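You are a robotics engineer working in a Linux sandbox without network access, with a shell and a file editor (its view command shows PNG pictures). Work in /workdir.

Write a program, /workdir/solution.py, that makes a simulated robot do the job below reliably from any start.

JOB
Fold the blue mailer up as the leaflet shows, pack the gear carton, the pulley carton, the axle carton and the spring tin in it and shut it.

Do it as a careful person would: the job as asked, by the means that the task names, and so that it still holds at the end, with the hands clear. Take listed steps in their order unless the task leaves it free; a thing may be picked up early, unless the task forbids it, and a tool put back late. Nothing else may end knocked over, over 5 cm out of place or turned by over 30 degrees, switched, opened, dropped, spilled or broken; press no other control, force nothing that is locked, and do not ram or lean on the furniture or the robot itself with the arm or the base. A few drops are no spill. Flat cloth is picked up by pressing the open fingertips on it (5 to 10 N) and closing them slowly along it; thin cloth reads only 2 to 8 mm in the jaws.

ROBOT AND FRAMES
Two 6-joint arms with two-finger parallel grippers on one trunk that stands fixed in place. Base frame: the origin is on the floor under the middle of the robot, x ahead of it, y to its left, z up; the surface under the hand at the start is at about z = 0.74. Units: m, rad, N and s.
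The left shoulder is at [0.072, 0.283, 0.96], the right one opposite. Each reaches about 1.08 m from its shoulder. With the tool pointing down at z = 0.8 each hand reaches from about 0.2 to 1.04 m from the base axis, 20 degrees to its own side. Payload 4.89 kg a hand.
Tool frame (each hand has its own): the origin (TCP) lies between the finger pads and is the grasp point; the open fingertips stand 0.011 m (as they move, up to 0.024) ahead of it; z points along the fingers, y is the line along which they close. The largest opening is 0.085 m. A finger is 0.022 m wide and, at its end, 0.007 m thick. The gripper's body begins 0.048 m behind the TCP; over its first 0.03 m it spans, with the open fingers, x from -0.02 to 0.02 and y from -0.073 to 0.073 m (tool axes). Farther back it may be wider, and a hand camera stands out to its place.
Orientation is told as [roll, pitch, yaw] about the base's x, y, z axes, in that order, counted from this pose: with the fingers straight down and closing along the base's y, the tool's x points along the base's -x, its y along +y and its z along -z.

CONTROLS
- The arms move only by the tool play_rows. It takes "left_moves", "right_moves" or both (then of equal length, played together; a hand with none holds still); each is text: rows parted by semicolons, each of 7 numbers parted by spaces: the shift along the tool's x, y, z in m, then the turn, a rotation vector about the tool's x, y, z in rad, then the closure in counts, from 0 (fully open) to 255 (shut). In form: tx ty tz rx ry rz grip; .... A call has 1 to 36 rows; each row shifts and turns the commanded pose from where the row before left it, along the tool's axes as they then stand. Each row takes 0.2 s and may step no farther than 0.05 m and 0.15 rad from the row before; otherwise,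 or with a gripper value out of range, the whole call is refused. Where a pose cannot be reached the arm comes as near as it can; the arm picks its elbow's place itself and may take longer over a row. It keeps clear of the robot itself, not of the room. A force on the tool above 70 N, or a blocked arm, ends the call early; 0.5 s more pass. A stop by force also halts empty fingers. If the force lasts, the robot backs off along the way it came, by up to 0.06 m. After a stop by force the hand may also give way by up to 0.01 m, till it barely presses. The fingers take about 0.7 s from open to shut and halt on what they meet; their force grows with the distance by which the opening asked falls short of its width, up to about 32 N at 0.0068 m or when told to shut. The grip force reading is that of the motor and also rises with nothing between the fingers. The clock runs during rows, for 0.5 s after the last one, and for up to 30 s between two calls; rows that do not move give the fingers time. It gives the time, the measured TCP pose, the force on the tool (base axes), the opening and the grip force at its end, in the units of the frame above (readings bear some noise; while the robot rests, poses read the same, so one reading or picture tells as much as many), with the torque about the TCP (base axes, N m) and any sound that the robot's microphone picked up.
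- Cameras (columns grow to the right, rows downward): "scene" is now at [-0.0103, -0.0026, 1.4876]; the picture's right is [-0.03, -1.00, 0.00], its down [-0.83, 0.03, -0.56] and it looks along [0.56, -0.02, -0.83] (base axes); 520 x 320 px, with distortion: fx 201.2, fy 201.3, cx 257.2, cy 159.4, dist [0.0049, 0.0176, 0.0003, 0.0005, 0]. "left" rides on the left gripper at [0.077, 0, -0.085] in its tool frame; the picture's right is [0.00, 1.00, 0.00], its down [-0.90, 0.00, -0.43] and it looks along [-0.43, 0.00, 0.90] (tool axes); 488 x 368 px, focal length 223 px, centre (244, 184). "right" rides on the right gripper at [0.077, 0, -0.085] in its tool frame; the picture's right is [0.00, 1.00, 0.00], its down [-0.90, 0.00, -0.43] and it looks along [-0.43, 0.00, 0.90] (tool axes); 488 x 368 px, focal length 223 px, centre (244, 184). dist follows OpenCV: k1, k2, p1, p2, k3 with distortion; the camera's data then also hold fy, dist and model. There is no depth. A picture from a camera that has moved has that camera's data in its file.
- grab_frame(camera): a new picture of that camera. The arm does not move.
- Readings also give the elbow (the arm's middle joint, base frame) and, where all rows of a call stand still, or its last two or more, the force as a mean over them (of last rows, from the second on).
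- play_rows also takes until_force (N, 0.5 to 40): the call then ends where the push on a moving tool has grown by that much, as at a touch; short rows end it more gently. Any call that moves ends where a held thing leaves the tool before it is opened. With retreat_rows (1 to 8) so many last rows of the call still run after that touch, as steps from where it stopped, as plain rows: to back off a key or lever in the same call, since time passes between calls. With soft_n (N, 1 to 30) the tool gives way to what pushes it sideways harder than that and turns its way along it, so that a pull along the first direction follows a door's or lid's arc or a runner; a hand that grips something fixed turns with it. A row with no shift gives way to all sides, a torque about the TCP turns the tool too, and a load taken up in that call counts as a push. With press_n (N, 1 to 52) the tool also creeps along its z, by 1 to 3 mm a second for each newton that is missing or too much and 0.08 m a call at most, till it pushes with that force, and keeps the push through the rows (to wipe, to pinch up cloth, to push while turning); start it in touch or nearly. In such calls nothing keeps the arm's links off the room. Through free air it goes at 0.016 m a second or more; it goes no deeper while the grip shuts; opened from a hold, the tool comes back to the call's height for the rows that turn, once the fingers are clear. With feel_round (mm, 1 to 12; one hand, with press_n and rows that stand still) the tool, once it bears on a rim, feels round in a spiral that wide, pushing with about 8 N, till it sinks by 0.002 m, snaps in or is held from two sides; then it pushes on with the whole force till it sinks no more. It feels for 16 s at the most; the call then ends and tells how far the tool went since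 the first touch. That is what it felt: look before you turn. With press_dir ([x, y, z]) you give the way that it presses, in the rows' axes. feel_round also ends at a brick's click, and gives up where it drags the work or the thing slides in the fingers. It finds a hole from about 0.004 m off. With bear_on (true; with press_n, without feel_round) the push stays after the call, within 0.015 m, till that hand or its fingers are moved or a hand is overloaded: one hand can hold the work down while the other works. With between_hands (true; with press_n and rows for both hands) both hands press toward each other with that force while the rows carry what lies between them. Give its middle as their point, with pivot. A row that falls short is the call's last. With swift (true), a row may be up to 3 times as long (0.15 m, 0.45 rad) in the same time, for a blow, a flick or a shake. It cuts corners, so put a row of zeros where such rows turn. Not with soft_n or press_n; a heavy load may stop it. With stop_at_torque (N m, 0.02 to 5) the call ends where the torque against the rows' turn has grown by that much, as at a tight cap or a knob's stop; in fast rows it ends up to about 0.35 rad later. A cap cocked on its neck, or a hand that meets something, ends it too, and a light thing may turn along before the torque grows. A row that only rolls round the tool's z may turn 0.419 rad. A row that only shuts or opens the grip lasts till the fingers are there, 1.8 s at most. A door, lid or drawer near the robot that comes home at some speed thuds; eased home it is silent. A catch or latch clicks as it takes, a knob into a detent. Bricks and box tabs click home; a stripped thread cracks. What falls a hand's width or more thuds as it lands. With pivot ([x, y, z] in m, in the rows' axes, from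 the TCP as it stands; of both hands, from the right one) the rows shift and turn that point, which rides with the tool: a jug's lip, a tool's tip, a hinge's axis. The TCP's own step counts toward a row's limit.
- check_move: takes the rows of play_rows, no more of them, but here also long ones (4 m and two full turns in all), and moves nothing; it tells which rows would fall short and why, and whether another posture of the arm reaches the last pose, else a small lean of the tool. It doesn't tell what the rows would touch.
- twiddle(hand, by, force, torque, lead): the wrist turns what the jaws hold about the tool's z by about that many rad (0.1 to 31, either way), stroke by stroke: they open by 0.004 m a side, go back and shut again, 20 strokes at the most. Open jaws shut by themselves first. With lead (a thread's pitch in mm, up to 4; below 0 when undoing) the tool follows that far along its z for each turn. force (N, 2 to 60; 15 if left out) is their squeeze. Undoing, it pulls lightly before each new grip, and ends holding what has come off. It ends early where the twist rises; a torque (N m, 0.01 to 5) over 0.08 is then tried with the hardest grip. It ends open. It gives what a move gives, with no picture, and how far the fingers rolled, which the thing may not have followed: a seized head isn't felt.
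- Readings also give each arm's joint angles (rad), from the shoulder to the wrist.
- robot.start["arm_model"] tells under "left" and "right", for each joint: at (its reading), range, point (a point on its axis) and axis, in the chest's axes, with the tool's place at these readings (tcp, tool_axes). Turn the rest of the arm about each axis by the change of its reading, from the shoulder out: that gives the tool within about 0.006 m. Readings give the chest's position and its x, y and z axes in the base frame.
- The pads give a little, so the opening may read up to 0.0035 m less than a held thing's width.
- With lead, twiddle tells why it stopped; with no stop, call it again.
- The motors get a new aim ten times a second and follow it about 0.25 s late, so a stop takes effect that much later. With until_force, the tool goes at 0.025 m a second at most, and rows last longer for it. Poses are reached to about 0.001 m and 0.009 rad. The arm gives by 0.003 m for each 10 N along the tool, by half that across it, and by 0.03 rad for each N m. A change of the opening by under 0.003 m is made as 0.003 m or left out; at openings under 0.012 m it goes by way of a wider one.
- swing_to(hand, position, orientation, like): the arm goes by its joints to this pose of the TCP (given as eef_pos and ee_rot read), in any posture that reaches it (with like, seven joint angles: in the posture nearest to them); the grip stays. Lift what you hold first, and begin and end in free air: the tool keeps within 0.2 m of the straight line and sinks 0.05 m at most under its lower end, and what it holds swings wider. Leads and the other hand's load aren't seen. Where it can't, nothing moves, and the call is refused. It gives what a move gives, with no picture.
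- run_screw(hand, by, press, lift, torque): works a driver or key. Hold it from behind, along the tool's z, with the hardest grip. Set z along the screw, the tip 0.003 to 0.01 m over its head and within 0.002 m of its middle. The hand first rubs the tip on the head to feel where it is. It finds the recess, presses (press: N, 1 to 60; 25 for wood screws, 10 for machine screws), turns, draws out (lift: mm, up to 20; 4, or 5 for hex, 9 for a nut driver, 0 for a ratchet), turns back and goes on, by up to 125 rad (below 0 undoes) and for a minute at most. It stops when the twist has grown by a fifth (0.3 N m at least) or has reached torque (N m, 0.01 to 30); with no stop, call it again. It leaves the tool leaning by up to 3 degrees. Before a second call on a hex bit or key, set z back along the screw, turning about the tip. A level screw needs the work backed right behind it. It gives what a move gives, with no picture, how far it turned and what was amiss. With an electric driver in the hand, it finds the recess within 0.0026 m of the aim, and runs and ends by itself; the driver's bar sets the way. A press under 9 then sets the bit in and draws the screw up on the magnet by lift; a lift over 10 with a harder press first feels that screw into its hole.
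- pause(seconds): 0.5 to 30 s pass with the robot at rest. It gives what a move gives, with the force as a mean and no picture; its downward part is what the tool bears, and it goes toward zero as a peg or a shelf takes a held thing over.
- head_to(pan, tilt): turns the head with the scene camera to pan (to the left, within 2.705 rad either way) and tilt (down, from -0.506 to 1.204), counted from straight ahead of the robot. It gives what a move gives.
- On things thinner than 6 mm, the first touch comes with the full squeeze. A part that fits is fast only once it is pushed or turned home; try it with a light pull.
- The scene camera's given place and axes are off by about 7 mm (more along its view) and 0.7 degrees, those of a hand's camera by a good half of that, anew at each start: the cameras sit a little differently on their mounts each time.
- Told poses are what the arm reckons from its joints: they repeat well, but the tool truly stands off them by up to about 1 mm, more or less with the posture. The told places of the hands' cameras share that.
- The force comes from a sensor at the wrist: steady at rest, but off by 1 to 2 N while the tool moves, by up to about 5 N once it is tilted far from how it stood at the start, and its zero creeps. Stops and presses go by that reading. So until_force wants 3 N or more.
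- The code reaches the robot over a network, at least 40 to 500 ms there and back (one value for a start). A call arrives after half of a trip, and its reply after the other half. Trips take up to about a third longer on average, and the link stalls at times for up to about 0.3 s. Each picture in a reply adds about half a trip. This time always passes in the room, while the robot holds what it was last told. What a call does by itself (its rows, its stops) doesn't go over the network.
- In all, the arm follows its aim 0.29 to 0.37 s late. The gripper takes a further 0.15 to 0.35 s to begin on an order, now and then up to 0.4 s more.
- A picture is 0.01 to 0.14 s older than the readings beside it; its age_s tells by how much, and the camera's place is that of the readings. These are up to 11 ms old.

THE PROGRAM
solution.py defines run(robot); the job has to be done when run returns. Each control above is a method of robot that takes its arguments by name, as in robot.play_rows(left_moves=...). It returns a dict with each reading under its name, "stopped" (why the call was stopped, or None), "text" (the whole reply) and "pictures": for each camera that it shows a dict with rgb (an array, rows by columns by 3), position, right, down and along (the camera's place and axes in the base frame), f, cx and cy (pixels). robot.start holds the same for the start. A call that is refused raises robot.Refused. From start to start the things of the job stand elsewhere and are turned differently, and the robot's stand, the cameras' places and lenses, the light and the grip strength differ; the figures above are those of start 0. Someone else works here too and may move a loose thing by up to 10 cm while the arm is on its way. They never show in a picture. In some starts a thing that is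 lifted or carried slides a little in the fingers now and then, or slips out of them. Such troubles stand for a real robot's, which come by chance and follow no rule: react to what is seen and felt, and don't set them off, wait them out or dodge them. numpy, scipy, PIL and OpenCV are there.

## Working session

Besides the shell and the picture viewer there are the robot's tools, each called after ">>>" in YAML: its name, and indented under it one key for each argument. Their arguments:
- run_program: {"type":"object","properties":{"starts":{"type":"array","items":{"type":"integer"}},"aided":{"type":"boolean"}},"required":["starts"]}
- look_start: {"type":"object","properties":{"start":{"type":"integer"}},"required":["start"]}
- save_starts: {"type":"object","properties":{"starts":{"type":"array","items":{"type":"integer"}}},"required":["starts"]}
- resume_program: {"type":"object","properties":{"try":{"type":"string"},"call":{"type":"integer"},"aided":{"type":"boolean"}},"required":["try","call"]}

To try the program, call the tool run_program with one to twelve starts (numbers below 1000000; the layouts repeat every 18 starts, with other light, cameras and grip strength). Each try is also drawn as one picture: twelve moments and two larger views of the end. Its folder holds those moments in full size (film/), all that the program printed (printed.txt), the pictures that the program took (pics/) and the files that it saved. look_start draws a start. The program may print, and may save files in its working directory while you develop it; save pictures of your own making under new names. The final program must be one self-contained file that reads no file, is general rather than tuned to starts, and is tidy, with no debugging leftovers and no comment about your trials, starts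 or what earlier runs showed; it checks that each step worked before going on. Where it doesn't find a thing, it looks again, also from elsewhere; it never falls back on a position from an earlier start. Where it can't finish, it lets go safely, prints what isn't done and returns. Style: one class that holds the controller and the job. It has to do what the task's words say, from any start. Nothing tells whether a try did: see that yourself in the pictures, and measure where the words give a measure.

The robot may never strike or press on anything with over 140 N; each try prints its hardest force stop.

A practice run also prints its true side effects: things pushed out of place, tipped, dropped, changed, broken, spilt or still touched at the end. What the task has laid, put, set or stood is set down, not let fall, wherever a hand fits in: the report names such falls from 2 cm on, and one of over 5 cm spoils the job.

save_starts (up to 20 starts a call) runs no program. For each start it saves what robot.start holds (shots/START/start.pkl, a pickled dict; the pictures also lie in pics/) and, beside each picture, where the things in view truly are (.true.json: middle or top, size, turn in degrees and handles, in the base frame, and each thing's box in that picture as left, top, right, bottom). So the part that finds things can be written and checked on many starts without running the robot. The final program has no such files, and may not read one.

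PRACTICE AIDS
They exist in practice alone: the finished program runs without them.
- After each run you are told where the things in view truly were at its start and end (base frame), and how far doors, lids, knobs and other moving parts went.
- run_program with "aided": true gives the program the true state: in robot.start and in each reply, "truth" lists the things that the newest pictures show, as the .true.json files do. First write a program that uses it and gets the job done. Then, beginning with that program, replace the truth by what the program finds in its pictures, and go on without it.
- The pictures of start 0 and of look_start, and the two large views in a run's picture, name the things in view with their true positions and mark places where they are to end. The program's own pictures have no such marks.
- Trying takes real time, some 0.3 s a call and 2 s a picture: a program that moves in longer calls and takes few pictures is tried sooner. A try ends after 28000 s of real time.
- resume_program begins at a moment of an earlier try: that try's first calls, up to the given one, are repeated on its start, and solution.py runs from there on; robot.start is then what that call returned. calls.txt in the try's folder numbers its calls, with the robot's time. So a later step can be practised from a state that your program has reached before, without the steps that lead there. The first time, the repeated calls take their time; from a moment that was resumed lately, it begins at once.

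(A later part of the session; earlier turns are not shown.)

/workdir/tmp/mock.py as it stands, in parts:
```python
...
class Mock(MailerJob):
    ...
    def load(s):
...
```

```bash
cd /workdir; cat src/b_control.py
```

```text
class MailerJob:
    """The controller and the job. A step that goes wrong raises RuntimeError and is tried again."""

    def __init__(self, robot):
        self.robot = robot
        self.reply = robot.start
        self.goal = {hand: Pose(*self.measured(hand), self.opening(hand)) for hand in SIDE}
        self.holds, self.stage, self.expected, self.margin, self.clicks = {}, None, {}, 36, 0
        self.state = {"x": 0.0, "y": 0.0, "yaw": 0.0, "z": 740.0, **dict.fromkeys(CREASES, 0.0),
                      **{(camera, i): 0.0 for camera in (LEFT, RIGHT, SCENE) for i in range(6)}}
        self.table_colour, self.table, self.items = {}, {}, {}
        self.model_card()

    # ---------------------------------------------------------------- readings and frames

    def note(self, reply):
        self.reply = {**self.reply, **reply}
        self.clicks += sum(line.count("click") for line in reply["text"].splitlines() if line.startswith("heard"))
        return reply

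    def measured(self, hand):
        axes = Rotation.from_euler("xyz", self.reply[hand + "_ee_rot"]).as_matrix() @ POINTING_DOWN
        return 1000 * vec(*self.reply[hand + "_eef_pos"]), axes

    def opening(self, hand):
        return 1000 * self.reply[hand + "_gripper_width"]

    def shoulder(self, hand):
        start = self.robot.start
        return 1000 * (vec(*start["chest position"]) + start["arm_model"][hand]["point"][0])

    @staticmethod
    def tip_length(width):
        """How far the fingertips stand ahead of the TCP."""
        return np.interp(width, [0, 18, 31, 45, 58, 72, 85.3], [24.5, 24.6, 23.8, 22.2, 19.9, 16, 11.2])

    @property
    def frame(self):
        return turn(z=self.state["yaw"]), vec(self.state["x"], self.state["y"], self.state["z"])

    def to_mailer(self, point):
        axes, origin = self.frame
        return (point - origin) @ axes

    def to_base(self, point):
        axes, origin = self.frame
        return origin + point @ axes.T

    def tip(self, hand, offset=(0, 0, 0)):
        tcp, axes = self.measured(hand)
        return self.to_mailer(tcp + axes @ (vec(0, 0, self.tip_length(self.opening(hand))) + offset))

    def force(self, hand):
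        return vec(*self.reply[hand + "_wrist_force"]) @ self.frame[0]

    def pose(self, point, axes, width=0.0, offset=(0, 0, 0)):
        """The pose that puts the middle of the fingertips, or a spot offset from it, at a point of the mailer frame."""
        axes = self.frame[0] @ axes
        return Pose(self.to_base(vec(*point)) - axes @ (vec(0, 0, self.tip_length(width)) + offset), axes, width)

    def leeway(self, hand, tcp, axes):
        """About how far the tool may stray from here before the arm is at a limit or meets the robot."""
        side, wrist = SIDE[hand], tcp - 242 * axes[:, 2]
        x, y, z = np.moveaxis(wrist - self.shoulder(hand), -1, 0)
        span = np.hypot(x, y)
        ahead = np.sqrt(np.maximum(span ** 2 - 133 ** 2, 1))
        swing = np.degrees(np.arctan2(y, x) - side * np.arctan2(133, ahead))
        pitch = np.degrees(np.arctan2(axes[0, 2] * cos(swing) + axes[1, 2] * sin(swing), -axes[2, 2]))
        stretch = np.hypot(ahead - 100 * cos(pitch), z - 100 * sin(pitch))
        outward = cos(pitch) * (axes[0, 0] * cos(swing) + axes[1, 0] * sin(swing)) + sin(pitch) * axes[2, 0]
        roll_left = np.degrees(np.arccos(np.clip(outward, -1, 1))) - 5
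        from_other = np.linalg.norm((wrist - self.shoulder(HAND[-side]))[..., :2], axis=-1)
        from_trunk = np.minimum(tcp[..., 0], wrist[..., 0]) + np.maximum(abs(wrist[..., 1]) - 450, 0) - 215
        return np.min([817 - stretch, stretch - 164, span - 208 + 1.2 * np.minimum(pitch, 0), 4 * roll_left,
                       from_other - 285 - 0.2 * (z - 100), from_trunk], axis=0)

    def in_reach(self, hand, pose):
        """The pose, drawn toward the middle of the arm's range as far as is needed."""
        home = vec(480, -300 * SIDE[hand], pose.tcp[2])
        places = np.linspace(pose.tcp, home, 40)
        return pose._replace(tcp=places[np.minimum(self.leeway(hand, places, pose.axes), 12).argmax()])

    # ---------------------------------------------------------------- motion

    def between(self, hand, a, b, step, rows):
        """Rows from one pose to the next; the hand rolls the way that keeps its last joint off its stop."""
        def angles(pose):
            lean_x, lean_y, roll = Rotation.from_matrix(pose.axes @ POINTING_DOWN).as_euler("XYZ", degrees=True)
            away = heading(pose.tcp - 242 * pose.axes[:, 2] - self.shoulder(hand)) - 12 * SIDE[hand]
            return vec(lean_x, lean_y, away + wrap(roll - away))

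        first, last = angles(a), angles(b)
        if abs(wrap(last[2] - first[2])) < 30:
            last[2] = first[2] + wrap(last[2] - first[2])
        count = int(max(rows, np.ceil(np.linalg.norm(b.tcp - a.tcp) / step), np.ceil(np.linalg.norm(last - first) / 7.5)))
        while True:
            turns = Rotation.from_euler("XYZ", np.linspace(first, last, count + 1), degrees=True)
            if (turns[:-1].inv() * turns[1:]).magnitude().max() < 0.145:
                break
            count += 1
        places = np.linspace(a.tcp, b.tcp, count + 1)
        return [Pose(tcp, axes @ POINTING_DOWN, b.width) for tcp, axes in zip(places[1:], turns[1:].as_matrix())]

    def row(self, hand, pose):
        """The row of play_rows that takes a hand on to a pose."""
        last, self.goal[hand] = self.goal[hand], pose
        change = np.r_[(pose.tcp - last.tcp) @ last.axes / 1000, Rotation.from_matrix(last.axes.T @ pose.axes).as_rotvec()]
        closure = np.interp(pose.width, [0, 2.7, 8, 12.6, 18, 31.3, 45.1, 58.5, 72.2, 85.3], [255, 245, 230, 215, 200, 160, 120, 80, 40, 0])
        return " ".join(f"{value:.6f}" for value in change) + f" {round(float(closure))}"

    def play(self, paths, **options):
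        """One call of play_rows, with a path for one hand or for both; gives why it stopped."""
        moves = {hand + "_moves": ";".join(self.row(hand, pose) for pose in path) for hand, path in paths.items()}
        try:
            reply = self.note(self.robot.play_rows(**moves, **options))
        except self.robot.Refused as refusal:
            for hand in paths:
                self.settle(hand)
            raise RuntimeError(f"a move was refused: {refusal}") from refusal
        return reply["stopped"] or ("out of reach" if "out of reach" in reply["text"] else "")

    def move(self, hand, *poses, step=40, rows=1, slack=12, **options):
        """Takes a hand through poses, in steps no longer than `step` and with at least `rows` rows to each.

        At the end of its range the hand may fall short by `slack`; if it misses by more, later plans keep a wider margin.
        """
        def rows_through(targets):
            return [row for a, b in zip([self.goal[hand], *targets], targets) for row in self.between(hand, a, b, step, rows)]

        path, restarts = rows_through(poses), 0
        while path:
            part, path = path[:36], path[36:]
            stopped = self.play({hand: part}, **options)
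            if not stopped:
                continue
            self.settle(hand)
            restarts += 1
            if "held thing" in stopped and restarts < 6:
                rest = part[min(int(re.search(r"row (\d+)", stopped)[1]), len(part)) - 1:]
                path = rows_through(rest[:1]) + rest[1:] + path
            elif stopped == "out of reach" and np.linalg.norm(self.goal[hand].tcp - part[-1].tcp) < slack and restarts < 6:
                path = rows_through(path[:1]) + path[1:]
            else:
                self.margin += 15 * (stopped == "out of reach")
                raise RuntimeError(f"the {hand} hand did not get through: {stopped}")

    def settle(self, hand):
        """Takes the measured pose as the commanded one."""
        self.goal[hand] = Pose(*self.measured(hand), self.goal[hand].width)

    def shift(self, hand, by, **options):
        self.move(hand, self.goal[hand]._replace(tcp=self.goal[hand].tcp + self.frame[0] @ by), **options)

    def set_jaws(self, hand, width, rows=4):
        self.move(hand, self.goal[hand]._replace(width=width), rows=rows)

    def pause(self, seconds):
        self.note(self.robot.pause(seconds=seconds))

    def touch_down(self, hand, depth=25, force=4, step=3.0):
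        """Lowers the hand till it touches; gives the height of the fingertips."""
        start = self.goal[hand]
        path = self.between(hand, start, start._replace(tcp=start.tcp - (0, 0, depth)), step, 1)
        stopped = self.play({hand: path}, until_force=force)
        if "as much as was asked" in stopped:
            self.goal[hand] = start._replace(tcp=vec(*start.tcp[:2], self.measured(hand)[0][2]))
        elif stopped:
            self.settle(hand)
        return self.tip(hand)[2]

    def land(self, hand, point, axes, offset):
        """Sets the shut fingertips on the table beside the card, slowly since neither gives; returns their height."""
        self.move(hand, self.pose((*point[:2], 60), axes, 0, offset), self.pose((*point[:2], 25), axes, 0, offset))
        height = self.touch_down(hand, 31, step=0.9)
        self.keep_hold()
        if height > 2.2:
            raise RuntimeError("the fingertip came down on something")
        return height

    def feel_edge(self, hand, direction, force, first=5.0):
        """Steps along the table till the card's edge pushes back."""
        before = self.force(hand) @ direction
        self.shift(hand, direction * first - (0, 0, 0.5), step=2)
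        for _ in range(10):
            push = before - self.force(hand) @ direction
            if push > force - 0.7:
                return
            self.shift(hand, direction * (1.8 if push < 2.5 else max((force - push) / 3, 0.7)))
        raise RuntimeError("the fingertip did not meet the card's edge")

    def bear_down(self, hand, force):
        """Presses down, and keeps pressing while the other hand works."""
        down = [float(value) for value in -self.goal[hand].axes[2]]
        self.move(hand, self.goal[hand], rows=4, press_n=force, press_dir=down, bear_on=True)
        self.settle(hand)
        self.holds[hand] = force

    def keep_hold(self):
        """Presses down anew where a holding hand has let up."""
        for hand, force in list(self.holds.items()):
            if self.force(hand)[2] < 0.5 * force:
                self.bear_down(hand, force)

    def rise(self, hand, height):
        """Goes straight up from wherever the hand is, pressed in or not."""
        for _ in range(2):
            self.settle(hand)
            if self.tip(hand)[2] < height - 5:
                self.shift(hand, (0, 0, height - self.tip(hand)[2]), slack=60)
        self.settle(hand)

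    def overhead(self, hand, target, height, swing=0.0, width=0.0):
        """A pose for a view of a target on the table, with the camera swung from the side that faces the shoulder."""
        azimuth = heading(self.shoulder(hand) - target) + swing
        place = vec(target[0] + 38 * cos(azimuth), target[1] + 38 * sin(azimuth), self.state["z"] + height)
        return self.in_reach(hand, Pose(place + (0, 0, self.tip_length(width)), pointing(azimuth), width))

    def park(self, hand, work=None):
        """Takes the hand high up to its own side, out of the way of work at a point or at the mailer."""
        side, work = SIDE[hand], self.frame[1] if work is None else work
        parked = self.overhead(hand, vec(420, -side * np.clip(430 - side * work[1], 150, 500), 0), 300, 80 * side)
        if np.linalg.norm(self.measured(hand)[0] - parked.tcp) > 15:
            self.settle(hand)
            above = self.goal[hand]._replace(tcp=vec(*self.goal[hand].tcp[:2], parked.tcp[2]))
            self.move(hand, self.in_reach(hand, above), parked, step=48, slack=np.inf)

    def park_both(self):
        """The left arm gets a second go, as the right one may have barred its way."""
        for hand in (LEFT, RIGHT, LEFT):
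            self.park(hand)

    @staticmethod
    def perch_place(side):
        """Where a hand waits between steps: in front of its corner of the mailer, which its camera sees between the jaws."""
        return vec(170 * side, -70, 200), pointing(-90 + 50 * side, 17 * side, -14)

    def perch(self, hand):
        if abs(wrap(self.state["yaw"] + 80)) > 65:
            self.park(hand)
        else:
            self.move(hand, self.in_reach(hand, self.pose(*self.perch_place(SIDE[hand]), 85)), slack=np.inf)
```

```bash
cd /workdir; ls runs/052_start153 runs/052_start153/film; cat runs/052_start153/printed.txt; sed -n 255,345p runs/052_start153/calls.txt | cut -c1-220
```

```text
runs/052_start153:
calls.txt
film
film.png
pics
printed.txt
solution.py

runs/052_start153/film:
00_0s.png
01_155s.png
02_439s.png
03_663s.png
04_786s.png
05_893s.png
06_1060s.png
07_1171s.png
08_1222s.png
09_1308s.png
10_1337s.png
11_1419s.png
Mishap in rolling the right wall: the right inner wall jams.
Mishap in rolling the right wall: the tabs of the right wall did not click home.
Mishap in rolling the right wall: the tabs of the right wall did not click home.
Mishap in rolling the right wall: the tabs of the right wall did not click home.
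Mishap in rolling the right wall: the tabs of the right wall did not click home.
Mishap in rolling the right wall: the tabs of the right wall did not click home.
Mishap in rolling the right wall: the tabs of the right wall did not click home.
Mishap in rolling the right wall: the tabs of the right wall did not click home.
Giving up: rolling the right wall did not work
Not done: rolling the right wall, folding the right wing, folding the left wing, creasing the tuck flap, packing the gear carton, packing the pulley carton, packing the axle carton, packing the spring tin, checking the contents, shutting the lid
255 554.0 s play_rows
256 555.9 s play_rows
257 558.1 s play_rows
258 560.1 s play_rows
259 562.0 s play_rows
260 564.8 s play_rows
261 566.9 s play_rows
262 568.3 s play_rows
263 570.6 s play_rows
264 572.6 s play_rows
265 575.5 s play_rows
266 576.7 s play_rows
267 577.7 s play_rows
268 580.0 s play_rows
269 580.2 s grab_frame
270 580.5 s grab_frame
271 580.7 s grab_frame
272 583.7 s play_rows
273 585.2 s play_rows
274 587.2 s play_rows
275 587.4 s grab_frame
276 587.6 s grab_frame
277 587.9 s grab_frame
278 589.1 s play_rows
279 590.1 s play_rows
280 590.2 s grab_frame
281 590.5 s grab_frame
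282 590.8 s grab_frame
283 592.9 s play_rows
284 594.5 s play_rows
285 597.8 s play_rows
286 599.4 s play_rows
287 599.5 s grab_frame
288 599.8 s grab_frame
289 600.0 s grab_frame
290 602.7 s play_rows
291 604.1 s play_rows
292 611.0 s play_rows
293 612.3 s play_rows
294 613.3 s play_rows
295 614.2 s play_rows
296 616.8 s play_rows
297 623.5 s pause
298 626.4 s play_rows
299 633.4 s play_rows
300 641.4 s play_rows
301 643.3 s play_rows
302 645.2 s play_rows
303 647.8 s play_rows
304 650.3 s play_rows
305 652.2 s play_rows
306 653.6 s play_rows
307 655.6 s play_rows
308 657.1 s play_rows
309 659.0 s play_rows
310 660.0 s play_rows
311 662.3 s play_rows
312 662.5 s grab_frame
313 662.8 s grab_frame
314 663.0 s grab_frame
315 667.7 s play_rows
316 670.4 s play_rows
317 670.6 s grab_frame
318 670.9 s grab_frame
319 671.1 s grab_frame
320 672.9 s grab_frame
321 673.1 s grab_frame
322 673.4 s grab_frame
323 677.0 s play_rows
324 680.1 s play_rows
325 680.3 s grab_frame
326 680.5 s grab_frame
327 680.8 s grab_frame
328 683.0 s play_rows
329 684.5 s play_rows
330 687.1 s play_rows
331 688.6 s play_rows
332 688.8 s grab_frame
333 689.0 s grab_frame
334 689.3 s grab_frame
335 692.2 s play_rows
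336 694.2 s play_rows
337 699.4 s play_rows
338 707.3 s play_rows
339 709.2 s play_rows
340 711.2 s play_rows
341 713.1 s play_rows
342 715.1 s play_rows
343 717.0 s play_rows
344 719.0 s play_rows
345 721.4 s play_rows
```

```bash
cd /workdir; ls runs/052_start153/pics | sed -n 1,400p | awk -F_ '{print $1}' | sort -u | tr '\n' ' '; echo; cat tmp/t2.py; cat tmp/lib.py; cat dev/harness.py
```

```text
000 005 006 007 009 012 014 017 021 023 026 029 036 037 038 042 043 044 049 050 051 073 074 075 079 080 081 090 091 092 101 102 103 109 110 111 115 116 117 136 137 138 142 143 144 155 156 157 161 162 163 167 168 169 178 179 180 189 190 191 195 196 197 200 201 202 207 208 209 217 218 219 225 226 227 231 232 233 236 237 238 243 244 245 252 253 254 260 261 262 300 301 302 306 307 308 311 312 313 318 319 320 344 345 346 349 350 351 352 353 354 357 358 359 364 365 366 403 404 405 408 409 410 411 412 413 416 417 418 423 424 425 461 462 463 466 467 468 469 470 471 474 475 476 481 482 483 519 520 521 524 525 526 527 528 529 532 533 534 539 540 541 577 578 579 582 583 584 585 586 587 590 591 592 597 598 599 635 636 637 640 641 642 643 644 645 653 654 655 659 660 661 666 667 668 704 705 706 
exec(open('/workdir/tmp/lib.py').read())
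ims=[]
for a in sys.argv[1:]:
    d,n,c=a.split(':'); R=load(glob.glob(f'runs/{d}/trk{int(n):04d}.pkl')[0]); J=Job(); J.state=R['after']
    st={**R['after'],**{k:v for k,v in R['true'].items() if k in CREASES and abs(v-R['after'][k])>5}}
    for k in c: ims.append(draw(J,R['views']['slr'.index(k)],st))
sheet(ims,2,size=(800,604))
import json,glob,pickle,time,sys,os
exec(''.join(open('/workdir/src/'+f).read() for f in sorted(os.listdir('/workdir/src')) if f[0] in 'abcdefg' and f.endswith('.py')))
np.set_printoptions(precision=2,suppress=True,linewidth=200)
class Fake:
    start=pickle.load(open('/workdir/shots/0/start.pkl','rb')); Refused=ValueError
Job=lambda: MailerJob(Fake())
def fake(J,f,w=0):
    """view from a saved picture; own gripper derived from the camera's place"""
    d=json.load(open(f[:-4]+'.json')); d['rgb']=cv2.imread(f)[...,::-1]; cam=f[:-4].split('_')[-1]; r={}
    for h in SIDE: r.update({h+'_eef_pos':[0,-2*SIDE[h],2],h+'_ee_rot':[0,0,0],h+'_gripper_width':w/1000,h+'_elbow':[-.3,-SIDE[h],1.3]})
    if cam!='scene':
        A=np.array([d['right'],d['down'],d['along']]).T; T=np.array([[0,1,0],[-.904,0,-.428],[-.428,0,.904]]).T
        Q=A@T.T; r[cam+'_eef_pos']=np.array(d['position'])-Q@[.077,0,-.085]; r[cam+'_ee_rot']=Rotation.from_matrix(Q@POINTING_DOWN).as_euler('xyz')
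    J.reply=r; return J.view_of(cam,d)
def draw(J,v,state,search=3,sc=2):
    im=cv2.resize(np.uint8(v['rgb'][...,::-1]*(0.6+0.4*v['clear'][...,None])+(1-v['clear'][...,None])*[0,40,0]),None,fx=sc,fy=sc,interpolation=cv2.INTER_CUBIC)
    ch,n,found,w=J.match_borders(v,state,search); p=J.project(v,J.border_points(state)[ch],state)
    for a,b,c in zip(p,found,w):
        ok=np.linalg.norm(a-b)<1
        cv2.circle(im,tuple(np.int32((a*sc+(sc-1)/2)*16)),20,(0,0,255) if c<.15 else (0,255,0) if ok else (0,255,255),-1,cv2.LINE_AA,4)
    return im
def survey(s):
    d=f'/workdir/runs/034_start{s}/'; fs=sorted(glob.glob(d+'pics/*.png'))[4:]; out=[]
    for f in fs:
        if 'scene' in f and out: break
        out.append(f)
    return out[:11],pickle.load(open(d+'truth.pkl','rb'))
def unslim(v):
    v=dict(v); rgb=cv2.imdecode(v.pop('png'),1).astype(np.float32); v.update(rgb=rgb,blue=MailerJob.blueness(rgb),warmth=rgb[...,0]-0.4*rgb[...,2],clear=cv2.imdecode(v['clear'],0).astype(np.float32)/255); return v
def load(f):
    r=pickle.load(open(f,'rb')); r['views']=[unslim(v) for v in r['views']]; return r
def ck(d,i=None):
    J=Job(); c=pickle.load(open(sorted(glob.glob(d+'/ck*.pkl'))[-1] if i is None else d+'/ck%02d.pkl'%i,'rb'))
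    for k in('state','table','items','table_colour'): setattr(J,k,c[k])
    return J
def shade(v): return np.uint8(v['rgb'][...,::-1]*(0.7+0.3*v['clear'][...,None])+(1-v['clear'][...,None])*[0,30,0])
def sheet(ims,nc=4,f='/workdir/tmp/a.png',size=(488,368)):
    ims=[cv2.resize(i,size,interpolation=cv2.INTER_AREA) for i in ims]
    while len(ims)%nc: ims.append(ims[0]*0)
    cv2.imwrite(f,np.vstack([np.hstack(ims[i:i+nc]) for i in range(0,len(ims),nc)]))


# ======================================================================== dev harness
import pickle, time, os, sys, glob, traceback, builtins, resource
cv2.setNumThreads(1)
TRUE={'front':'front wall','back':'back wall','lid':'lid','tuck':'tuck flap'}
for h_ in SIDE: TRUE.update({f'{h_} front ear':f'{h_} front ear',f'{h_} back ear':f'{h_} back ear',f'{h_} outer wall':f'{h_} outer wall',f'{h_} rim':f'{h_} wall top',f'{h_} inner wall':f'{h_} inner wall',f'{h_} wing':f'{h_} lid wing'})
SHORT={k:(''.join(w[0] for w in k.split()) if ' ' in k else k) for k in TRUE}
LOG=open('log.txt','w')
def log(*a): builtins.print(*a,file=LOG,flush=True)
def print(*a): log('PRINT',*a)
def fm(v,k=0): return ' '.join('%.*f'%(k,x) for x in v)
class Dev(MailerJob):
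    OVERRIDE=False; RESUME=None; STOP=None; WATCH=()
    def __init__(s,robot):
        s.n=0; s.fits=[]; s.truth={}; s.fresh={}; s.pics=0; s.recs=[]; s.what=''; s.t0=time.time()
        super().__init__(robot); s.take(robot.start); s.first=robot.start
    def take(s,r):
        for x in r.get('truth') or []: s.truth[x['name']]=x; s.fresh[x['name']]=s.n
    def note(s,r):
        s.n+=1; s.take(r)
        for l in r['text'].split('\n'):
            if l.startswith('heard') or 'reach' in l or 'would' in l: log('   !',l[:170])
        return super().note(r)
    def play(s,paths,**o):
        st=super().play(paths,**o); hand=list(paths)[0]; p,_=s.measured(hand); ot=HAND[-SIDE[hand]]
        fr=[f.name for f in traceback.extract_stack()[:-1] if f.name not in('move','play','shift','<lambda>','once')][-1]
        log('#%d'%s.n,fr,hand[0].upper(),fm(s.tip(hand),1),'e',fm((p-s.goal[hand].tcp)@s.frame[0],1),'F',fm(s.force(hand)),'w%.0f'%s.opening(hand),'o',fm(s.force(ot)),'' if 'as much as was asked' in st else st[:110])
        if fr in s.WATCH and s.truth and abs(s.tip(hand)[0])<140:
            s.look(SCENE,LEFT,RIGHT); t=s.true_state(); m=s.truth['blue mailer']
            log('  T',' '.join('%s=%.0f'%(SHORT.get(k,k),v) for k,v in t.items() if not k.startswith(ot)),'z%.0f'%(1000*m['centre'][2]),'tilt',m.get('tilt'),
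                'iw',fm(s.to_mailer(1000*vec(*s.truth.get(f'blue mailer {hand} inner wall',m)['centre']))),'ow',fm(s.to_mailer(1000*vec(*s.truth.get(f'blue mailer {hand} outer wall',m)['centre']))))
        return st
    def true_state(s,age=3):
        t={}
        for k,v in TRUE.items():
            x=s.truth.get('blue mailer '+v)
            if x and s.n-s.fresh['blue mailer '+v]<=age: t[k]=x['now']
        m=s.truth.get('blue mailer')
        if m and s.n-s.fresh['blue mailer']<=age: t.update(x=1000*m['centre'][0],y=1000*m['centre'][1],yaw=s.state['yaw']+wrap(m['yaw']-s.state['yaw']))
        return t
    def look(s,*cams):
        out=[]
        for c in cams:
            v=super().look(c)[0]; v['n']=s.n; v['reply']={k:x for k,x in s.reply.items() if k not in('pictures','truth','text')}; out.append(v)
        return out
    def slim(s,v): return {**{k:x for k,x in v.items() if k not in('rgb','warmth','clear','blue')},'png':cv2.imencode('.png',np.uint8(v['rgb']))[1],'clear':cv2.imencode('.png',np.uint8(v['clear']*255))[1]}
    def fit(s,*a):
        f=super().fit(*a); s.fits.append(f); return f
    def track(s,views):
        before=dict(s.state); a=(dict(s.expected),); s.fits=[]; t0=time.process_time(); ok=super().track(views); t=s.true_state(); s.share=max(f.share for f in s.fits)
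        pickle.dump({'views':[s.slim(v) for v in views],'before':before,'args':a,'after':dict(s.state),'true':t,'what':s.what},open('trk%04d.pkl'%s.n,'wb'))
        err={k:s.state[k]-t[k] for k in t}
        bad={k:e for k,e in err.items() if abs(e)>(3 if k in('x','y') else 2 if k=='yaw' else 12 if 'rim' in k or 'inner' in k else 5)}
        log('TRK #%d'%s.n,'%.1fs'%(time.process_time()-t0),'sh%.2f'%getattr(s,'share',0),'@',fm([s.state[k] for k in('x','y','yaw')]),'err',fm([err.get(k,99) for k in('x','y','yaw')],1),
            ' '.join('%s=%.0f'%(SHORT[k],t.get(k,s.state[k]))+('(%+.0f)'%err[k] if abs(err.get(k,0))>1.5 else '' if k in t else '?') for k in CREASES if abs(t.get(k,0))>2.5 or abs(s.state[k])>2.5),'BAD '+','.join(SHORT.get(k,k) for k in bad) if bad else '','' if ok else 'LOST')
        if s.OVERRIDE: s.state.update({k:t[k] for k in bad})
        return ok
    def item_err(s,name,place):
        x=s.truth.get(name)
        if not x or s.n-s.fresh[name]>3: return None
        return vec(place[0]-1000*x['centre'][0],place[1]-1000*x['centre'][1],0 if 'tin' in name else wrap(2*(place[2]-x['yaw']))/2)
    def spot_item(s,name,views,centre,half,height=ITEM_HEIGHT):
        p=super().spot_item(name,views,centre,half,height); e=None if p is None else s.item_err(name,p); x=s.truth.get(name)
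        if half<500: pickle.dump({'views':[s.slim(v) for v in views],'state':dict(s.state),'args':(name,centre,half,height),'true':x,'items':dict(s.items)},open('itm%04d_%s.pkl'%(s.n,name[0]),'wb'))
        log('ITEM #%d'%s.n,name,'NONE' if p is None else fm(s.to_mailer(vec(*p[:2],0))[:2])+' %.0f'%(p[2]-s.state['yaw']),'' if e is None else 'err '+fm(e,1)+(' BAD' if abs(e).max()>5 else ''),'' if not x else 'tilt%d z%.0f'%(x['tilt'],1000*x['centre'][2]))
        return p
    def release(s,hand,name,width):
        if s.truth:
            s.look(hand); x=s.truth.get(name)
            if x: log('HELD',name,fm((1000*vec(*x['centre'])-s.measured(hand)[0])@s.frame[0],1),'tilt',x['tilt'])
        super().release(hand,name,width)
    def calibrate(s,views,h):
        super().calibrate(views,h); t=s.true_state(99); m=s.truth.get('blue mailer')
        log('CAL',fm([s.state[k] for k in('x','y','yaw','z')],1),'true',fm([t.get(k,0) for k in('x','y','yaw')]),m and m['foot_top_z'])
        if h<1: pickle.dump([s.slim(v) for v in views],open('survey.pkl','wb'))
    def plan_slide(s,stage,r):
        t0=time.process_time(); w=super().plan_slide(stage,r); log('PLAN',list(s.stages())[-len(stage)],len(w)-1,fm(w[0]),'->',fm(w[-1]),'%.1fs'%(time.process_time()-t0)); return w
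    def steps(s):
        def wrapd(i,what,m):
            def f(*a):
                if s.what==what: log('=== again'); return m(*a)
                s.what=what; log('=== %d %s  call %d sim %.0f real %.0f cpu %.0f mem %d'%(i,what,s.n,s.reply['time'],time.time()-s.t0,time.process_time(),resource.getrusage(0).ru_maxrss//1024))
                pickle.dump({k:getattr(s,k) for k in('state','table','items','table_colour','holds','n','stage','expected')}|{'goal':{h:tuple(g) for h,g in s.goal.items()},'i':i,'time':s.reply['time'],'start':{k:s.robot.start[k] for k in('chest position','arm_model')} if not s.RESUME else s.old},open('ck%02d.pkl'%i,'wb'))
                if s.STOP is not None and i>=s.STOP: raise KeyboardInterrupt
                return m(*a)
            return f
        L=[(w,wrapd(i,w,m),*a) for i,(w,m,*a) in enumerate(super().steps())]
        if s.RESUME:
            c=pickle.load(open(s.RESUME,'rb')); s.old=c['start']; s.robot.start.update(c['start'])
            for k in('state','table','items','table_colour','holds','n','stage','expected'): setattr(s,k,c[k])
            s.goal={h:Pose(*g) for h,g in c['goal'].items()}; L=L[c['i']:]
        return L
def run(robot):
    J=Dev(robot)
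    try: J.run()
    except KeyboardInterrupt: pass
    except Exception: log('CRASH',traceback.format_exc()); return
    J.look(SCENE,LEFT,RIGHT); log('END sim %.0f'%J.reply['time'],{SHORT.get(k,k):round(v) for k,v in J.true_state().items()},{k[0]:fm(J.to_mailer(1000*vec(*J.truth[k]['centre']))) for k in ITEMS if k in J.truth})
```

```bash
cd /workdir; cat src/f_pack.py
```

```text
    # ---------------------------------------------------------------- the items

    def item_place(self, name):
        """The item's middle in the mailer frame."""
        return self.to_mailer(vec(*self.items[name][:2], self.state["z"]))

    def in_mailer(self, name):
        return name in self.items and (abs(self.item_place(name)[:2]) < (100, 60)).all()

    def loose_items(self):
        return [name for name in self.items if not self.in_mailer(name)]

    def see_item(self, name, views, half):
        """Updates the item's place if the views show it near where it was; says whether they do."""
        height = ITEM_HEIGHT + CARD * self.in_mailer(name)
        place = self.spot_item(name, views, self.items[name], half, height) if name in self.items else None
        if place is not None:
            self.items[name] = place
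        return place is not None

    def search_item(self, name):
        """Looks all over the table for an item, from above each part of it in turn."""
        self.park_both()
        last = self.items.get(name, self.to_base(vec(-280, 0, 0)))
        for target, swing in ((last, 0), (last, 70), (self.frame[1], 0), (self.to_base(vec(-260, -150, 0)), -40),
                              (self.to_base(vec(-260, 170, 0)), 40), (self.to_base(vec(260, 0, 0)), 0)):
            target = vec(*target[:2], self.state["z"])
            hand = self.nearer_hand(target)
            self.move(hand, self.overhead(hand, target, 300, swing, 85), slack=np.inf)
            place = self.spot_item(name, self.look(hand, SCENE), target, 300)
            self.park(hand)
            if place is not None:
                self.items[name] = place
                return
        self.items[name] = vec(*self.to_base(vec(0, 110, 0))[:2], self.state["yaw"])
        raise RuntimeError(f"the {name} was not found, and may lie under the lid")

    def grips(self, name, any_way=False):
        """The ways to take an item that keep the hand off the mailer, the roomiest first, as (room, hand, azimuth, width)."""
        def from_card(points, height):
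            standing = card[card[:, 2] > self.state["z"] + height]
            return np.linalg.norm((standing[:, None] - points)[..., :2], axis=-1).min(initial=999)

        item, place, card = ITEMS[name], self.items[name], self.border_points(self.state)
        centre = vec(*place[:2], self.state["z"] + 27)
        clearance = np.minimum(self.from_items(set(ITEMS) - {name}), self.distances(self.table["taken"]))
        turns = range(0, 360, 20) if item.rounding else (0, 90, 180, 270) if any_way and item.length < 75 else (item.grip_turn, item.grip_turn + 180)
        ways = []
        for hand, angle in product(SIDE, turns):
            width, azimuth = item.length if angle % 180 == 0 else item.width, place[2] + angle + 90
            axes = pointing(azimuth)
            fingers = centre + np.outer((-1, 1), axes[:, 1]) * (width / 2 + 12)
            knuckles = centre + np.outer(range(-60, 61, 20), axes[:, 1])
            from_mailer = min(from_card(knuckles, 30) - 20, from_card(centre, 75) - 50, from_card(centre + 85 * axes[:, 0], 75) - 34)
            room = min(from_mailer, self.map_value(clearance, fingers).min() - 11, self.map_value(self.table["from tall"], knuckles).min() - 40,
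                       *(self.leeway(hand, centre + (0, 0, up), axes) - 10 for up in (0, 120)))
            preference = -abs(wrap(azimuth - heading(self.shoulder(hand) - centre))) / 60 - 7 * (hand == RIGHT)
            if from_mailer > 0 and room > -25:
                ways.append((min(room, 14) + preference, room, hand, azimuth, width))
        return [way[1:] for way in sorted(ways, reverse=True)]

    def grip_room(self, name, any_way=False):
        return next((room for room, *_ in self.grips(name, any_way)), -100)

    def pick(self, name, any_way=False):
        """Takes an item and lifts it; gives the hand and the width held."""
        def best_grip(hands):
            for _, *grip in self.grips(name, any_way):
                if grip[0] in hands:
                    return grip
            self.margin += 10
            raise RuntimeError(f"there is no room to take the {name}")

        def over(height):
            _, azimuth, width = best_grip([hand])
            tcp = vec(*self.items[name][:2], self.state["z"] + height + self.tip_length(width))
            return Pose(tcp, pointing(azimuth), min(width + 14, 85)), width

        hand = best_grip(SIDE)[0]
        if hand == RIGHT or self.item_place(name)[0] > -80:
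            self.park(HAND[-SIDE[hand]], self.items[name])
        pose = over(150)[0]
        self.move(hand, self.in_reach(hand, pose._replace(tcp=vec(*pose.tcp[:2], max(pose.tcp[2], self.goal[hand].tcp[2])))), pose)
        for height in (150, 90, 90, 90):
            before = self.items[name]
            if not self.see_item(name, self.look(hand, SCENE) if height > 100 else self.look(hand), 130):
                self.search_item(name)
                raise RuntimeError(f"the {name} was not where it had been")
            moved = np.linalg.norm(self.items[name][:2] - before[:2])
            if height < 100 and moved < 8:
                break
            self.move(hand, over(90)[0])
        pose, width = over(28)
        self.move(hand, pose)
        self.touch_down(hand, 25.5, 6)
        if self.goal[hand].tcp[2] > pose.tcp[2] - 19:
            raise RuntimeError(f"a finger came down on something beside the {name}")
        self.set_jaws(hand, width - 12, 6)
        if abs(self.opening(hand) - width + 2) > 5:
            raise RuntimeError(f"the jaws did not close on the {name}")
        return hand, width

    def carry(self, hand, name, width, stops, nudge=0.0):
        """Takes the held item through stops (point of the mailer frame, azimuth) and sets it down; failing that, takes it back."""
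        trail = [self.goal[hand]._replace(tcp=self.goal[hand].tcp + (0, 0, 20))]
        try:
            self.move(hand, trail[0], step=10)
            for point, azimuth in stops:
                self.move(hand, self.pose(point, pointing(azimuth), width)._replace(width=0), step=30 if point[2] > 40 else 14)
                if self.opening(hand) < 12:
                    raise RuntimeError(f"the {name} slipped out of the jaws")
                trail.append(self.goal[hand])
            if self.touch_down(hand, 30) > 19:
                raise RuntimeError(f"the {name} came down on something")
            self.shift(hand, (0, nudge, 0.3), step=5)
        except RuntimeError:
            if self.opening(hand) > 12:
                self.move(hand, *reversed(trail), step=20)
                self.touch_down(hand)
                self.release(hand, name, width)
            raise
        self.release(hand, name, width)

    def release(self, hand, name, width):
        self.items[name] = vec(*self.goal[hand].tcp[:2], heading(self.goal[hand].axes[:, 1]) + 90 * (width < ITEMS[name].length))
        self.set_jaws(hand, width + 7, 5)
        self.shift(hand, (0, 0, 90))

    def set_aside(self, name, from_work):
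        """Puts an item on a free spot of the table nearby; `from_work` maps the distance from what must stay free."""
        hand, width = self.pick(name, any_way=True)
        grid, axes, flat = self.table["grid"], self.goal[hand].axes, self.state["back"] < 30
        ways, from_taken = np.linspace(self.to_base(self.item_place(name)), grid, 7)[1:], self.distances(self.table["taken"])
        from_lid = (abs(self.to_mailer(ways)[..., :2] - (0, 95)) - (150, 45)).max(-1).min(0)
        room = np.min([self.from_items(set(ITEMS) - {name}) - 8, from_taken - 8, self.table["from edge"] + 12,
                       self.map_value(self.table["from tall"], ways).min(0) - 45, from_lid + 999 * flat]
                      + [45 + self.leeway(hand, grid + (0, 0, up), axes) for up in (25, 175)], axis=0)
        score = (np.minimum(np.minimum(room, from_work), 64) + 3 * np.minimum(room - 45, 0)
                 - np.linalg.norm(grid[..., :2] - self.items[name][:2], axis=-1) / 25)
        way, azimuth = ways.reshape(6, -1, 3)[:, score.argmax()], heading(axes[:, 0]) - self.state["yaw"]
        spot, height = self.to_mailer(way[-1]), (0, 0, 45 if flat and self.map_value(from_taken, way).min() > 65 else 105)
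        self.carry(hand, name, width, [(point, azimuth) for point in (self.item_place(name) + height, spot + height, spot + (0, 0, 20))])
        self.see_item(name, self.look(hand), 30)
        self.park(hand)

    def look_inside(self):
        """Measures the mailer and what lies in it from above; gives the items that it shows."""
        self.move(LEFT, self.pose((0, -15, 135), pointing(-90), 70))
        views = [view for view in self.locate() if view["camera"] == LEFT]
        return [name for name in ITEMS if self.in_mailer(name) and self.see_item(name, views, 35)]

    def push_item(self, name):
        """Pushes an item along the mailer's floor toward its slot, with the shut fingertips."""
        def clear_of_card(point):
            x = np.clip(point[0], -50, 52)
            return vec(x, np.clip(point[1], -36, 32 - 1.3 * max(abs(x) - 36, 0)), 8)

        axes, slot, place = pointing(-90), vec(*ITEMS[name].slot, 0), self.item_place(name)
        direction = np.sign(slot - place) * (abs(slot - place) == abs(slot - place).max())
        behind = place - np.arange(70)[:, None] * direction
        reach = (self.outside_item(name, self.items[name], self.to_base(behind))[0] < 0).sum() + abs(direction) @ (5.5, 11, 0)
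        start, end = clear_of_card(place - (reach + 9) * direction), clear_of_card(place + ((slot - place) @ direction - reach) * direction)
        self.move(LEFT, self.pose((*start[:2], 90), axes), rows=5)
        self.move(LEFT, self.pose((*start[:2], 32), axes), step=20)
        if self.touch_down(LEFT, 24) < 12:
            self.move(LEFT, self.pose(end, axes), step=6)
            self.shift(LEFT, -6 * direction)
            self.items[name][:2] += (self.frame[0] @ direction)[:2] * ((slot - place) @ direction)
        self.rise(LEFT, 90)

    def lay_in(self, name):
        item = ITEMS[name]
        if name not in self.items:
            self.search_item(name)
        for _ in range(2):
            if self.grip_room(name) < 2:
                crowd = [other for other in self.loose_items() if np.linalg.norm((self.items[other] - self.items[name])[:2]) < 95]
                self.set_aside(max(crowd, key=lambda other: min(self.grip_room(other, any_way=True), 2) + (other == name)),
                               self.needed_room(self.no_slide(), [self.stages()["packing"]]) - 20)
        hand, width = self.pick(name)
        start, (x, y) = self.item_place(name), item.drop
        beside = np.copysign(190, start[0])
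        lifted = [start + (0, 0, 105)] + [(beside, start[1], 105)] * bool(abs(start[0]) < 190 and start[1] > 0)
        points = [(beside, -15, 105)] * bool(start[1] > -70) + [(x, min(y, -15), 105), (x, y, 95), (x, y, 26)]
        self.carry(hand, name, width, [*[(point, heading(self.goal[hand].axes[:, 0]) - self.state["yaw"]) for point in lifted],
                                       *[(point, SIDE[hand] * item.grip_turn - 90) for point in points]], item.nudge)
        if hand == RIGHT:
            self.perch(RIGHT)
            self.perch(LEFT)

    def pack(self, name):
        """Lays an item in the mailer and pushes it to its slot."""
        if self.stage != "packing":
            self.take_hold("packing")
        if not self.in_mailer(name):
            self.lay_in(name)
        for pushes_left in (3, 2, 1, 0):
            if name not in self.look_inside():
                self.perch(LEFT)
                self.search_item(name)
                raise RuntimeError(f"the {name} is not where it was laid")
            if not pushes_left or abs(self.item_place(name)[:2] - ITEMS[name].slot).max() < 7:
                break
            self.push_item(name)
        self.perch(LEFT)

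    def check_contents(self):
        """Packs anew whatever the mailer does not show in its slot."""
        seen = self.look_inside()
        self.perch(LEFT)
        for name, item in ITEMS.items():
            if name not in seen or abs(self.item_place(name)[:2] - item.slot).max() > 10:
                self.pack(name)
```

```bash
cd /workdir; cat > tmp/inside.py <<'EOF'
import json,glob,sys,cv2,numpy as np
ims=[]
for d in sorted(glob.glob('/workdir/runs/%s_start*'%sys.argv[1])):
    best=None
    for f in sorted(glob.glob(d+'/pics/*_left.json'),key=lambda f:int(f.split('/')[-1].split('_')[0])):
        j=json.load(open(f))
        if abs(j['position'][2]-(0.740+0.135+0.0165+0.085))<0.008 and abs(j['along'][2]+0.904)<0.02: best=f
    im=np.zeros((368,488,3),np.uint8) if not best else cv2.imread(best[:-5]+'.png')
    im=cv2.resize(im[40:260,94:394],(450,330),interpolation=cv2.INTER_CUBIC)
    cv2.putText(im,d.split('start')[-1]+' '+(best.split('/')[-1][:4] if best else '-'),(5,20),0,0.7,(0,255,255),2); ims.append(im)
while len(ims)%4: ims.append(ims[0]*0)
cv2.imwrite('/workdir/tmp/a.png',np.vstack([np.hstack(ims[i:i+4]) for i in range(0,len(ims),4)]))
EOF
python3 tmp/inside.py 052
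```

```text
(no output)
```

View /workdir/tmp/a.png

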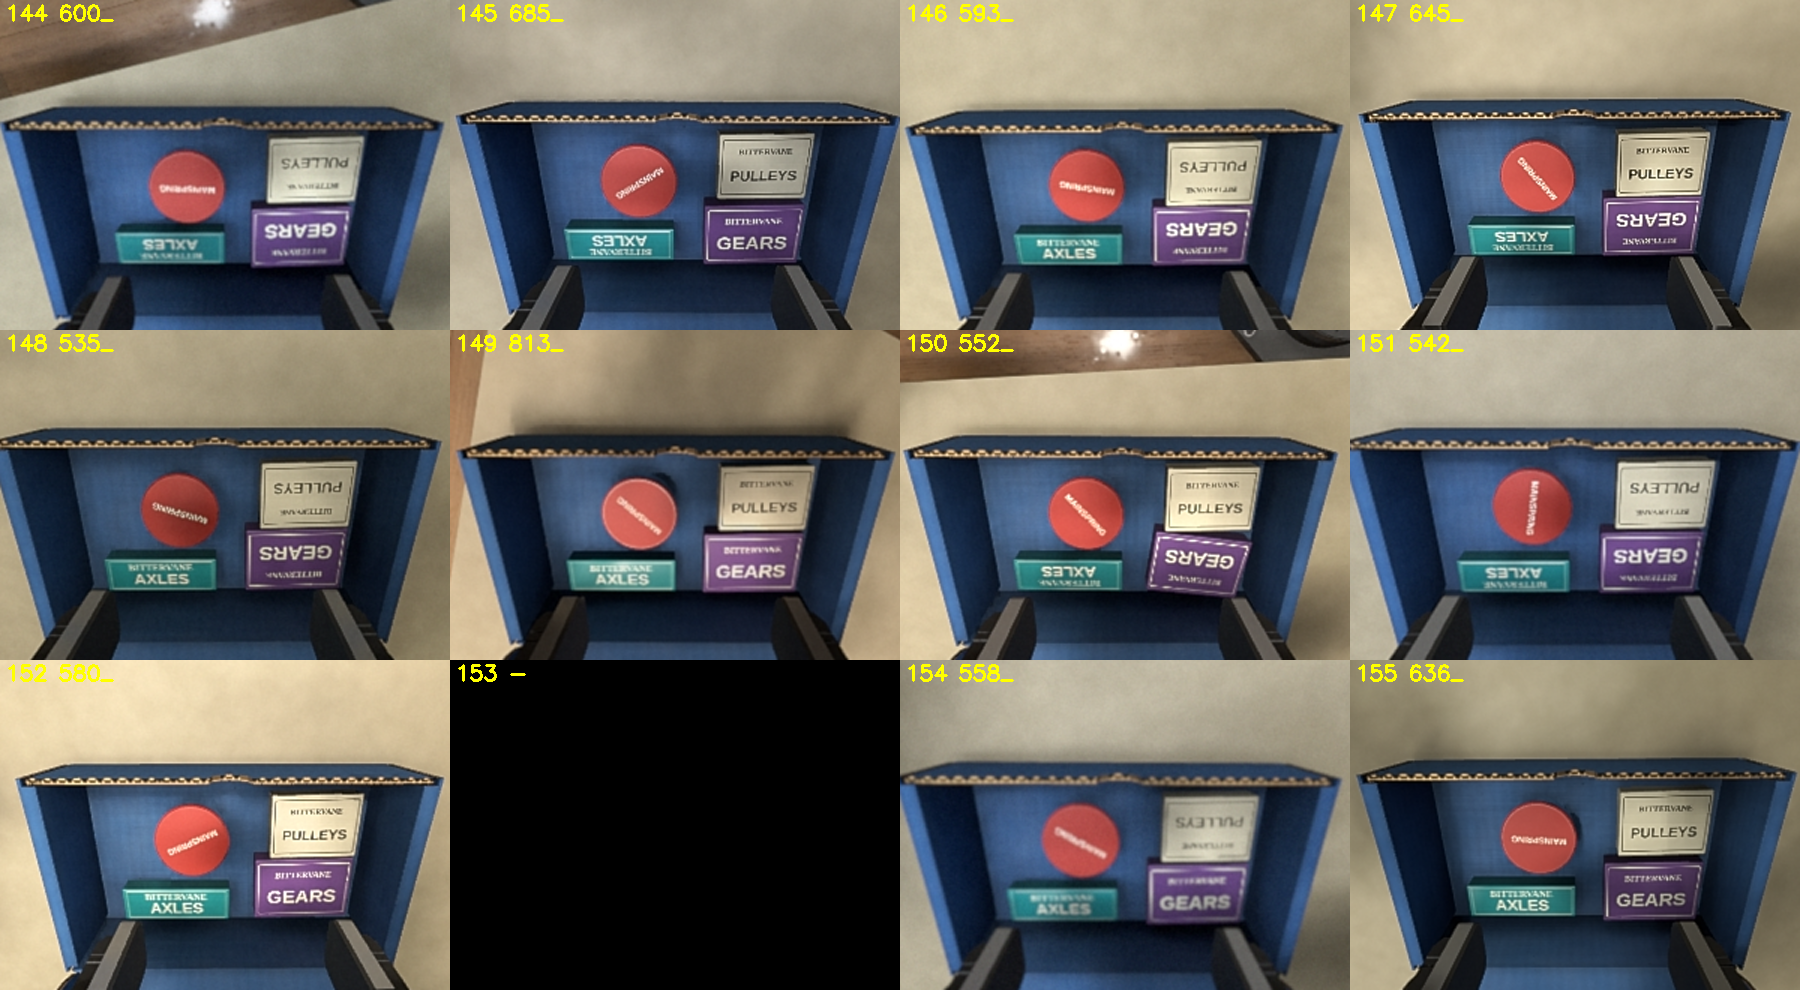

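```bash
cd /workdir; cat > tmp/pp.py <<'EOF'
import sys,glob,cv2,numpy as np
d=sys.argv[1]; ims=[]
for n in sys.argv[2:]:
    f=glob.glob('/workdir/runs/%s/pics/%03d_*.png'%(d,int(n)))[0]; im=cv2.imread(f)
    if 'scene' in f: im=im[40:280,100:420]
    im=cv2.resize(im,(640,480),interpolation=cv2.INTER_CUBIC); cv2.putText(im,f.split('/')[-1],(5,20),0,0.7,(0,255,255),2); ims.append(im)
while len(ims)%3: ims.append(ims[0]*0)
cv2.imwrite('/workdir/tmp/a.png',np.vstack([np.hstack(ims[i:i+3]) for i in range(0,len(ims),3)]))
EOF
python3 tmp/pp.py 052_start153 318 319 320 344 345 346 364 365 366
```

```text
(no output)
```

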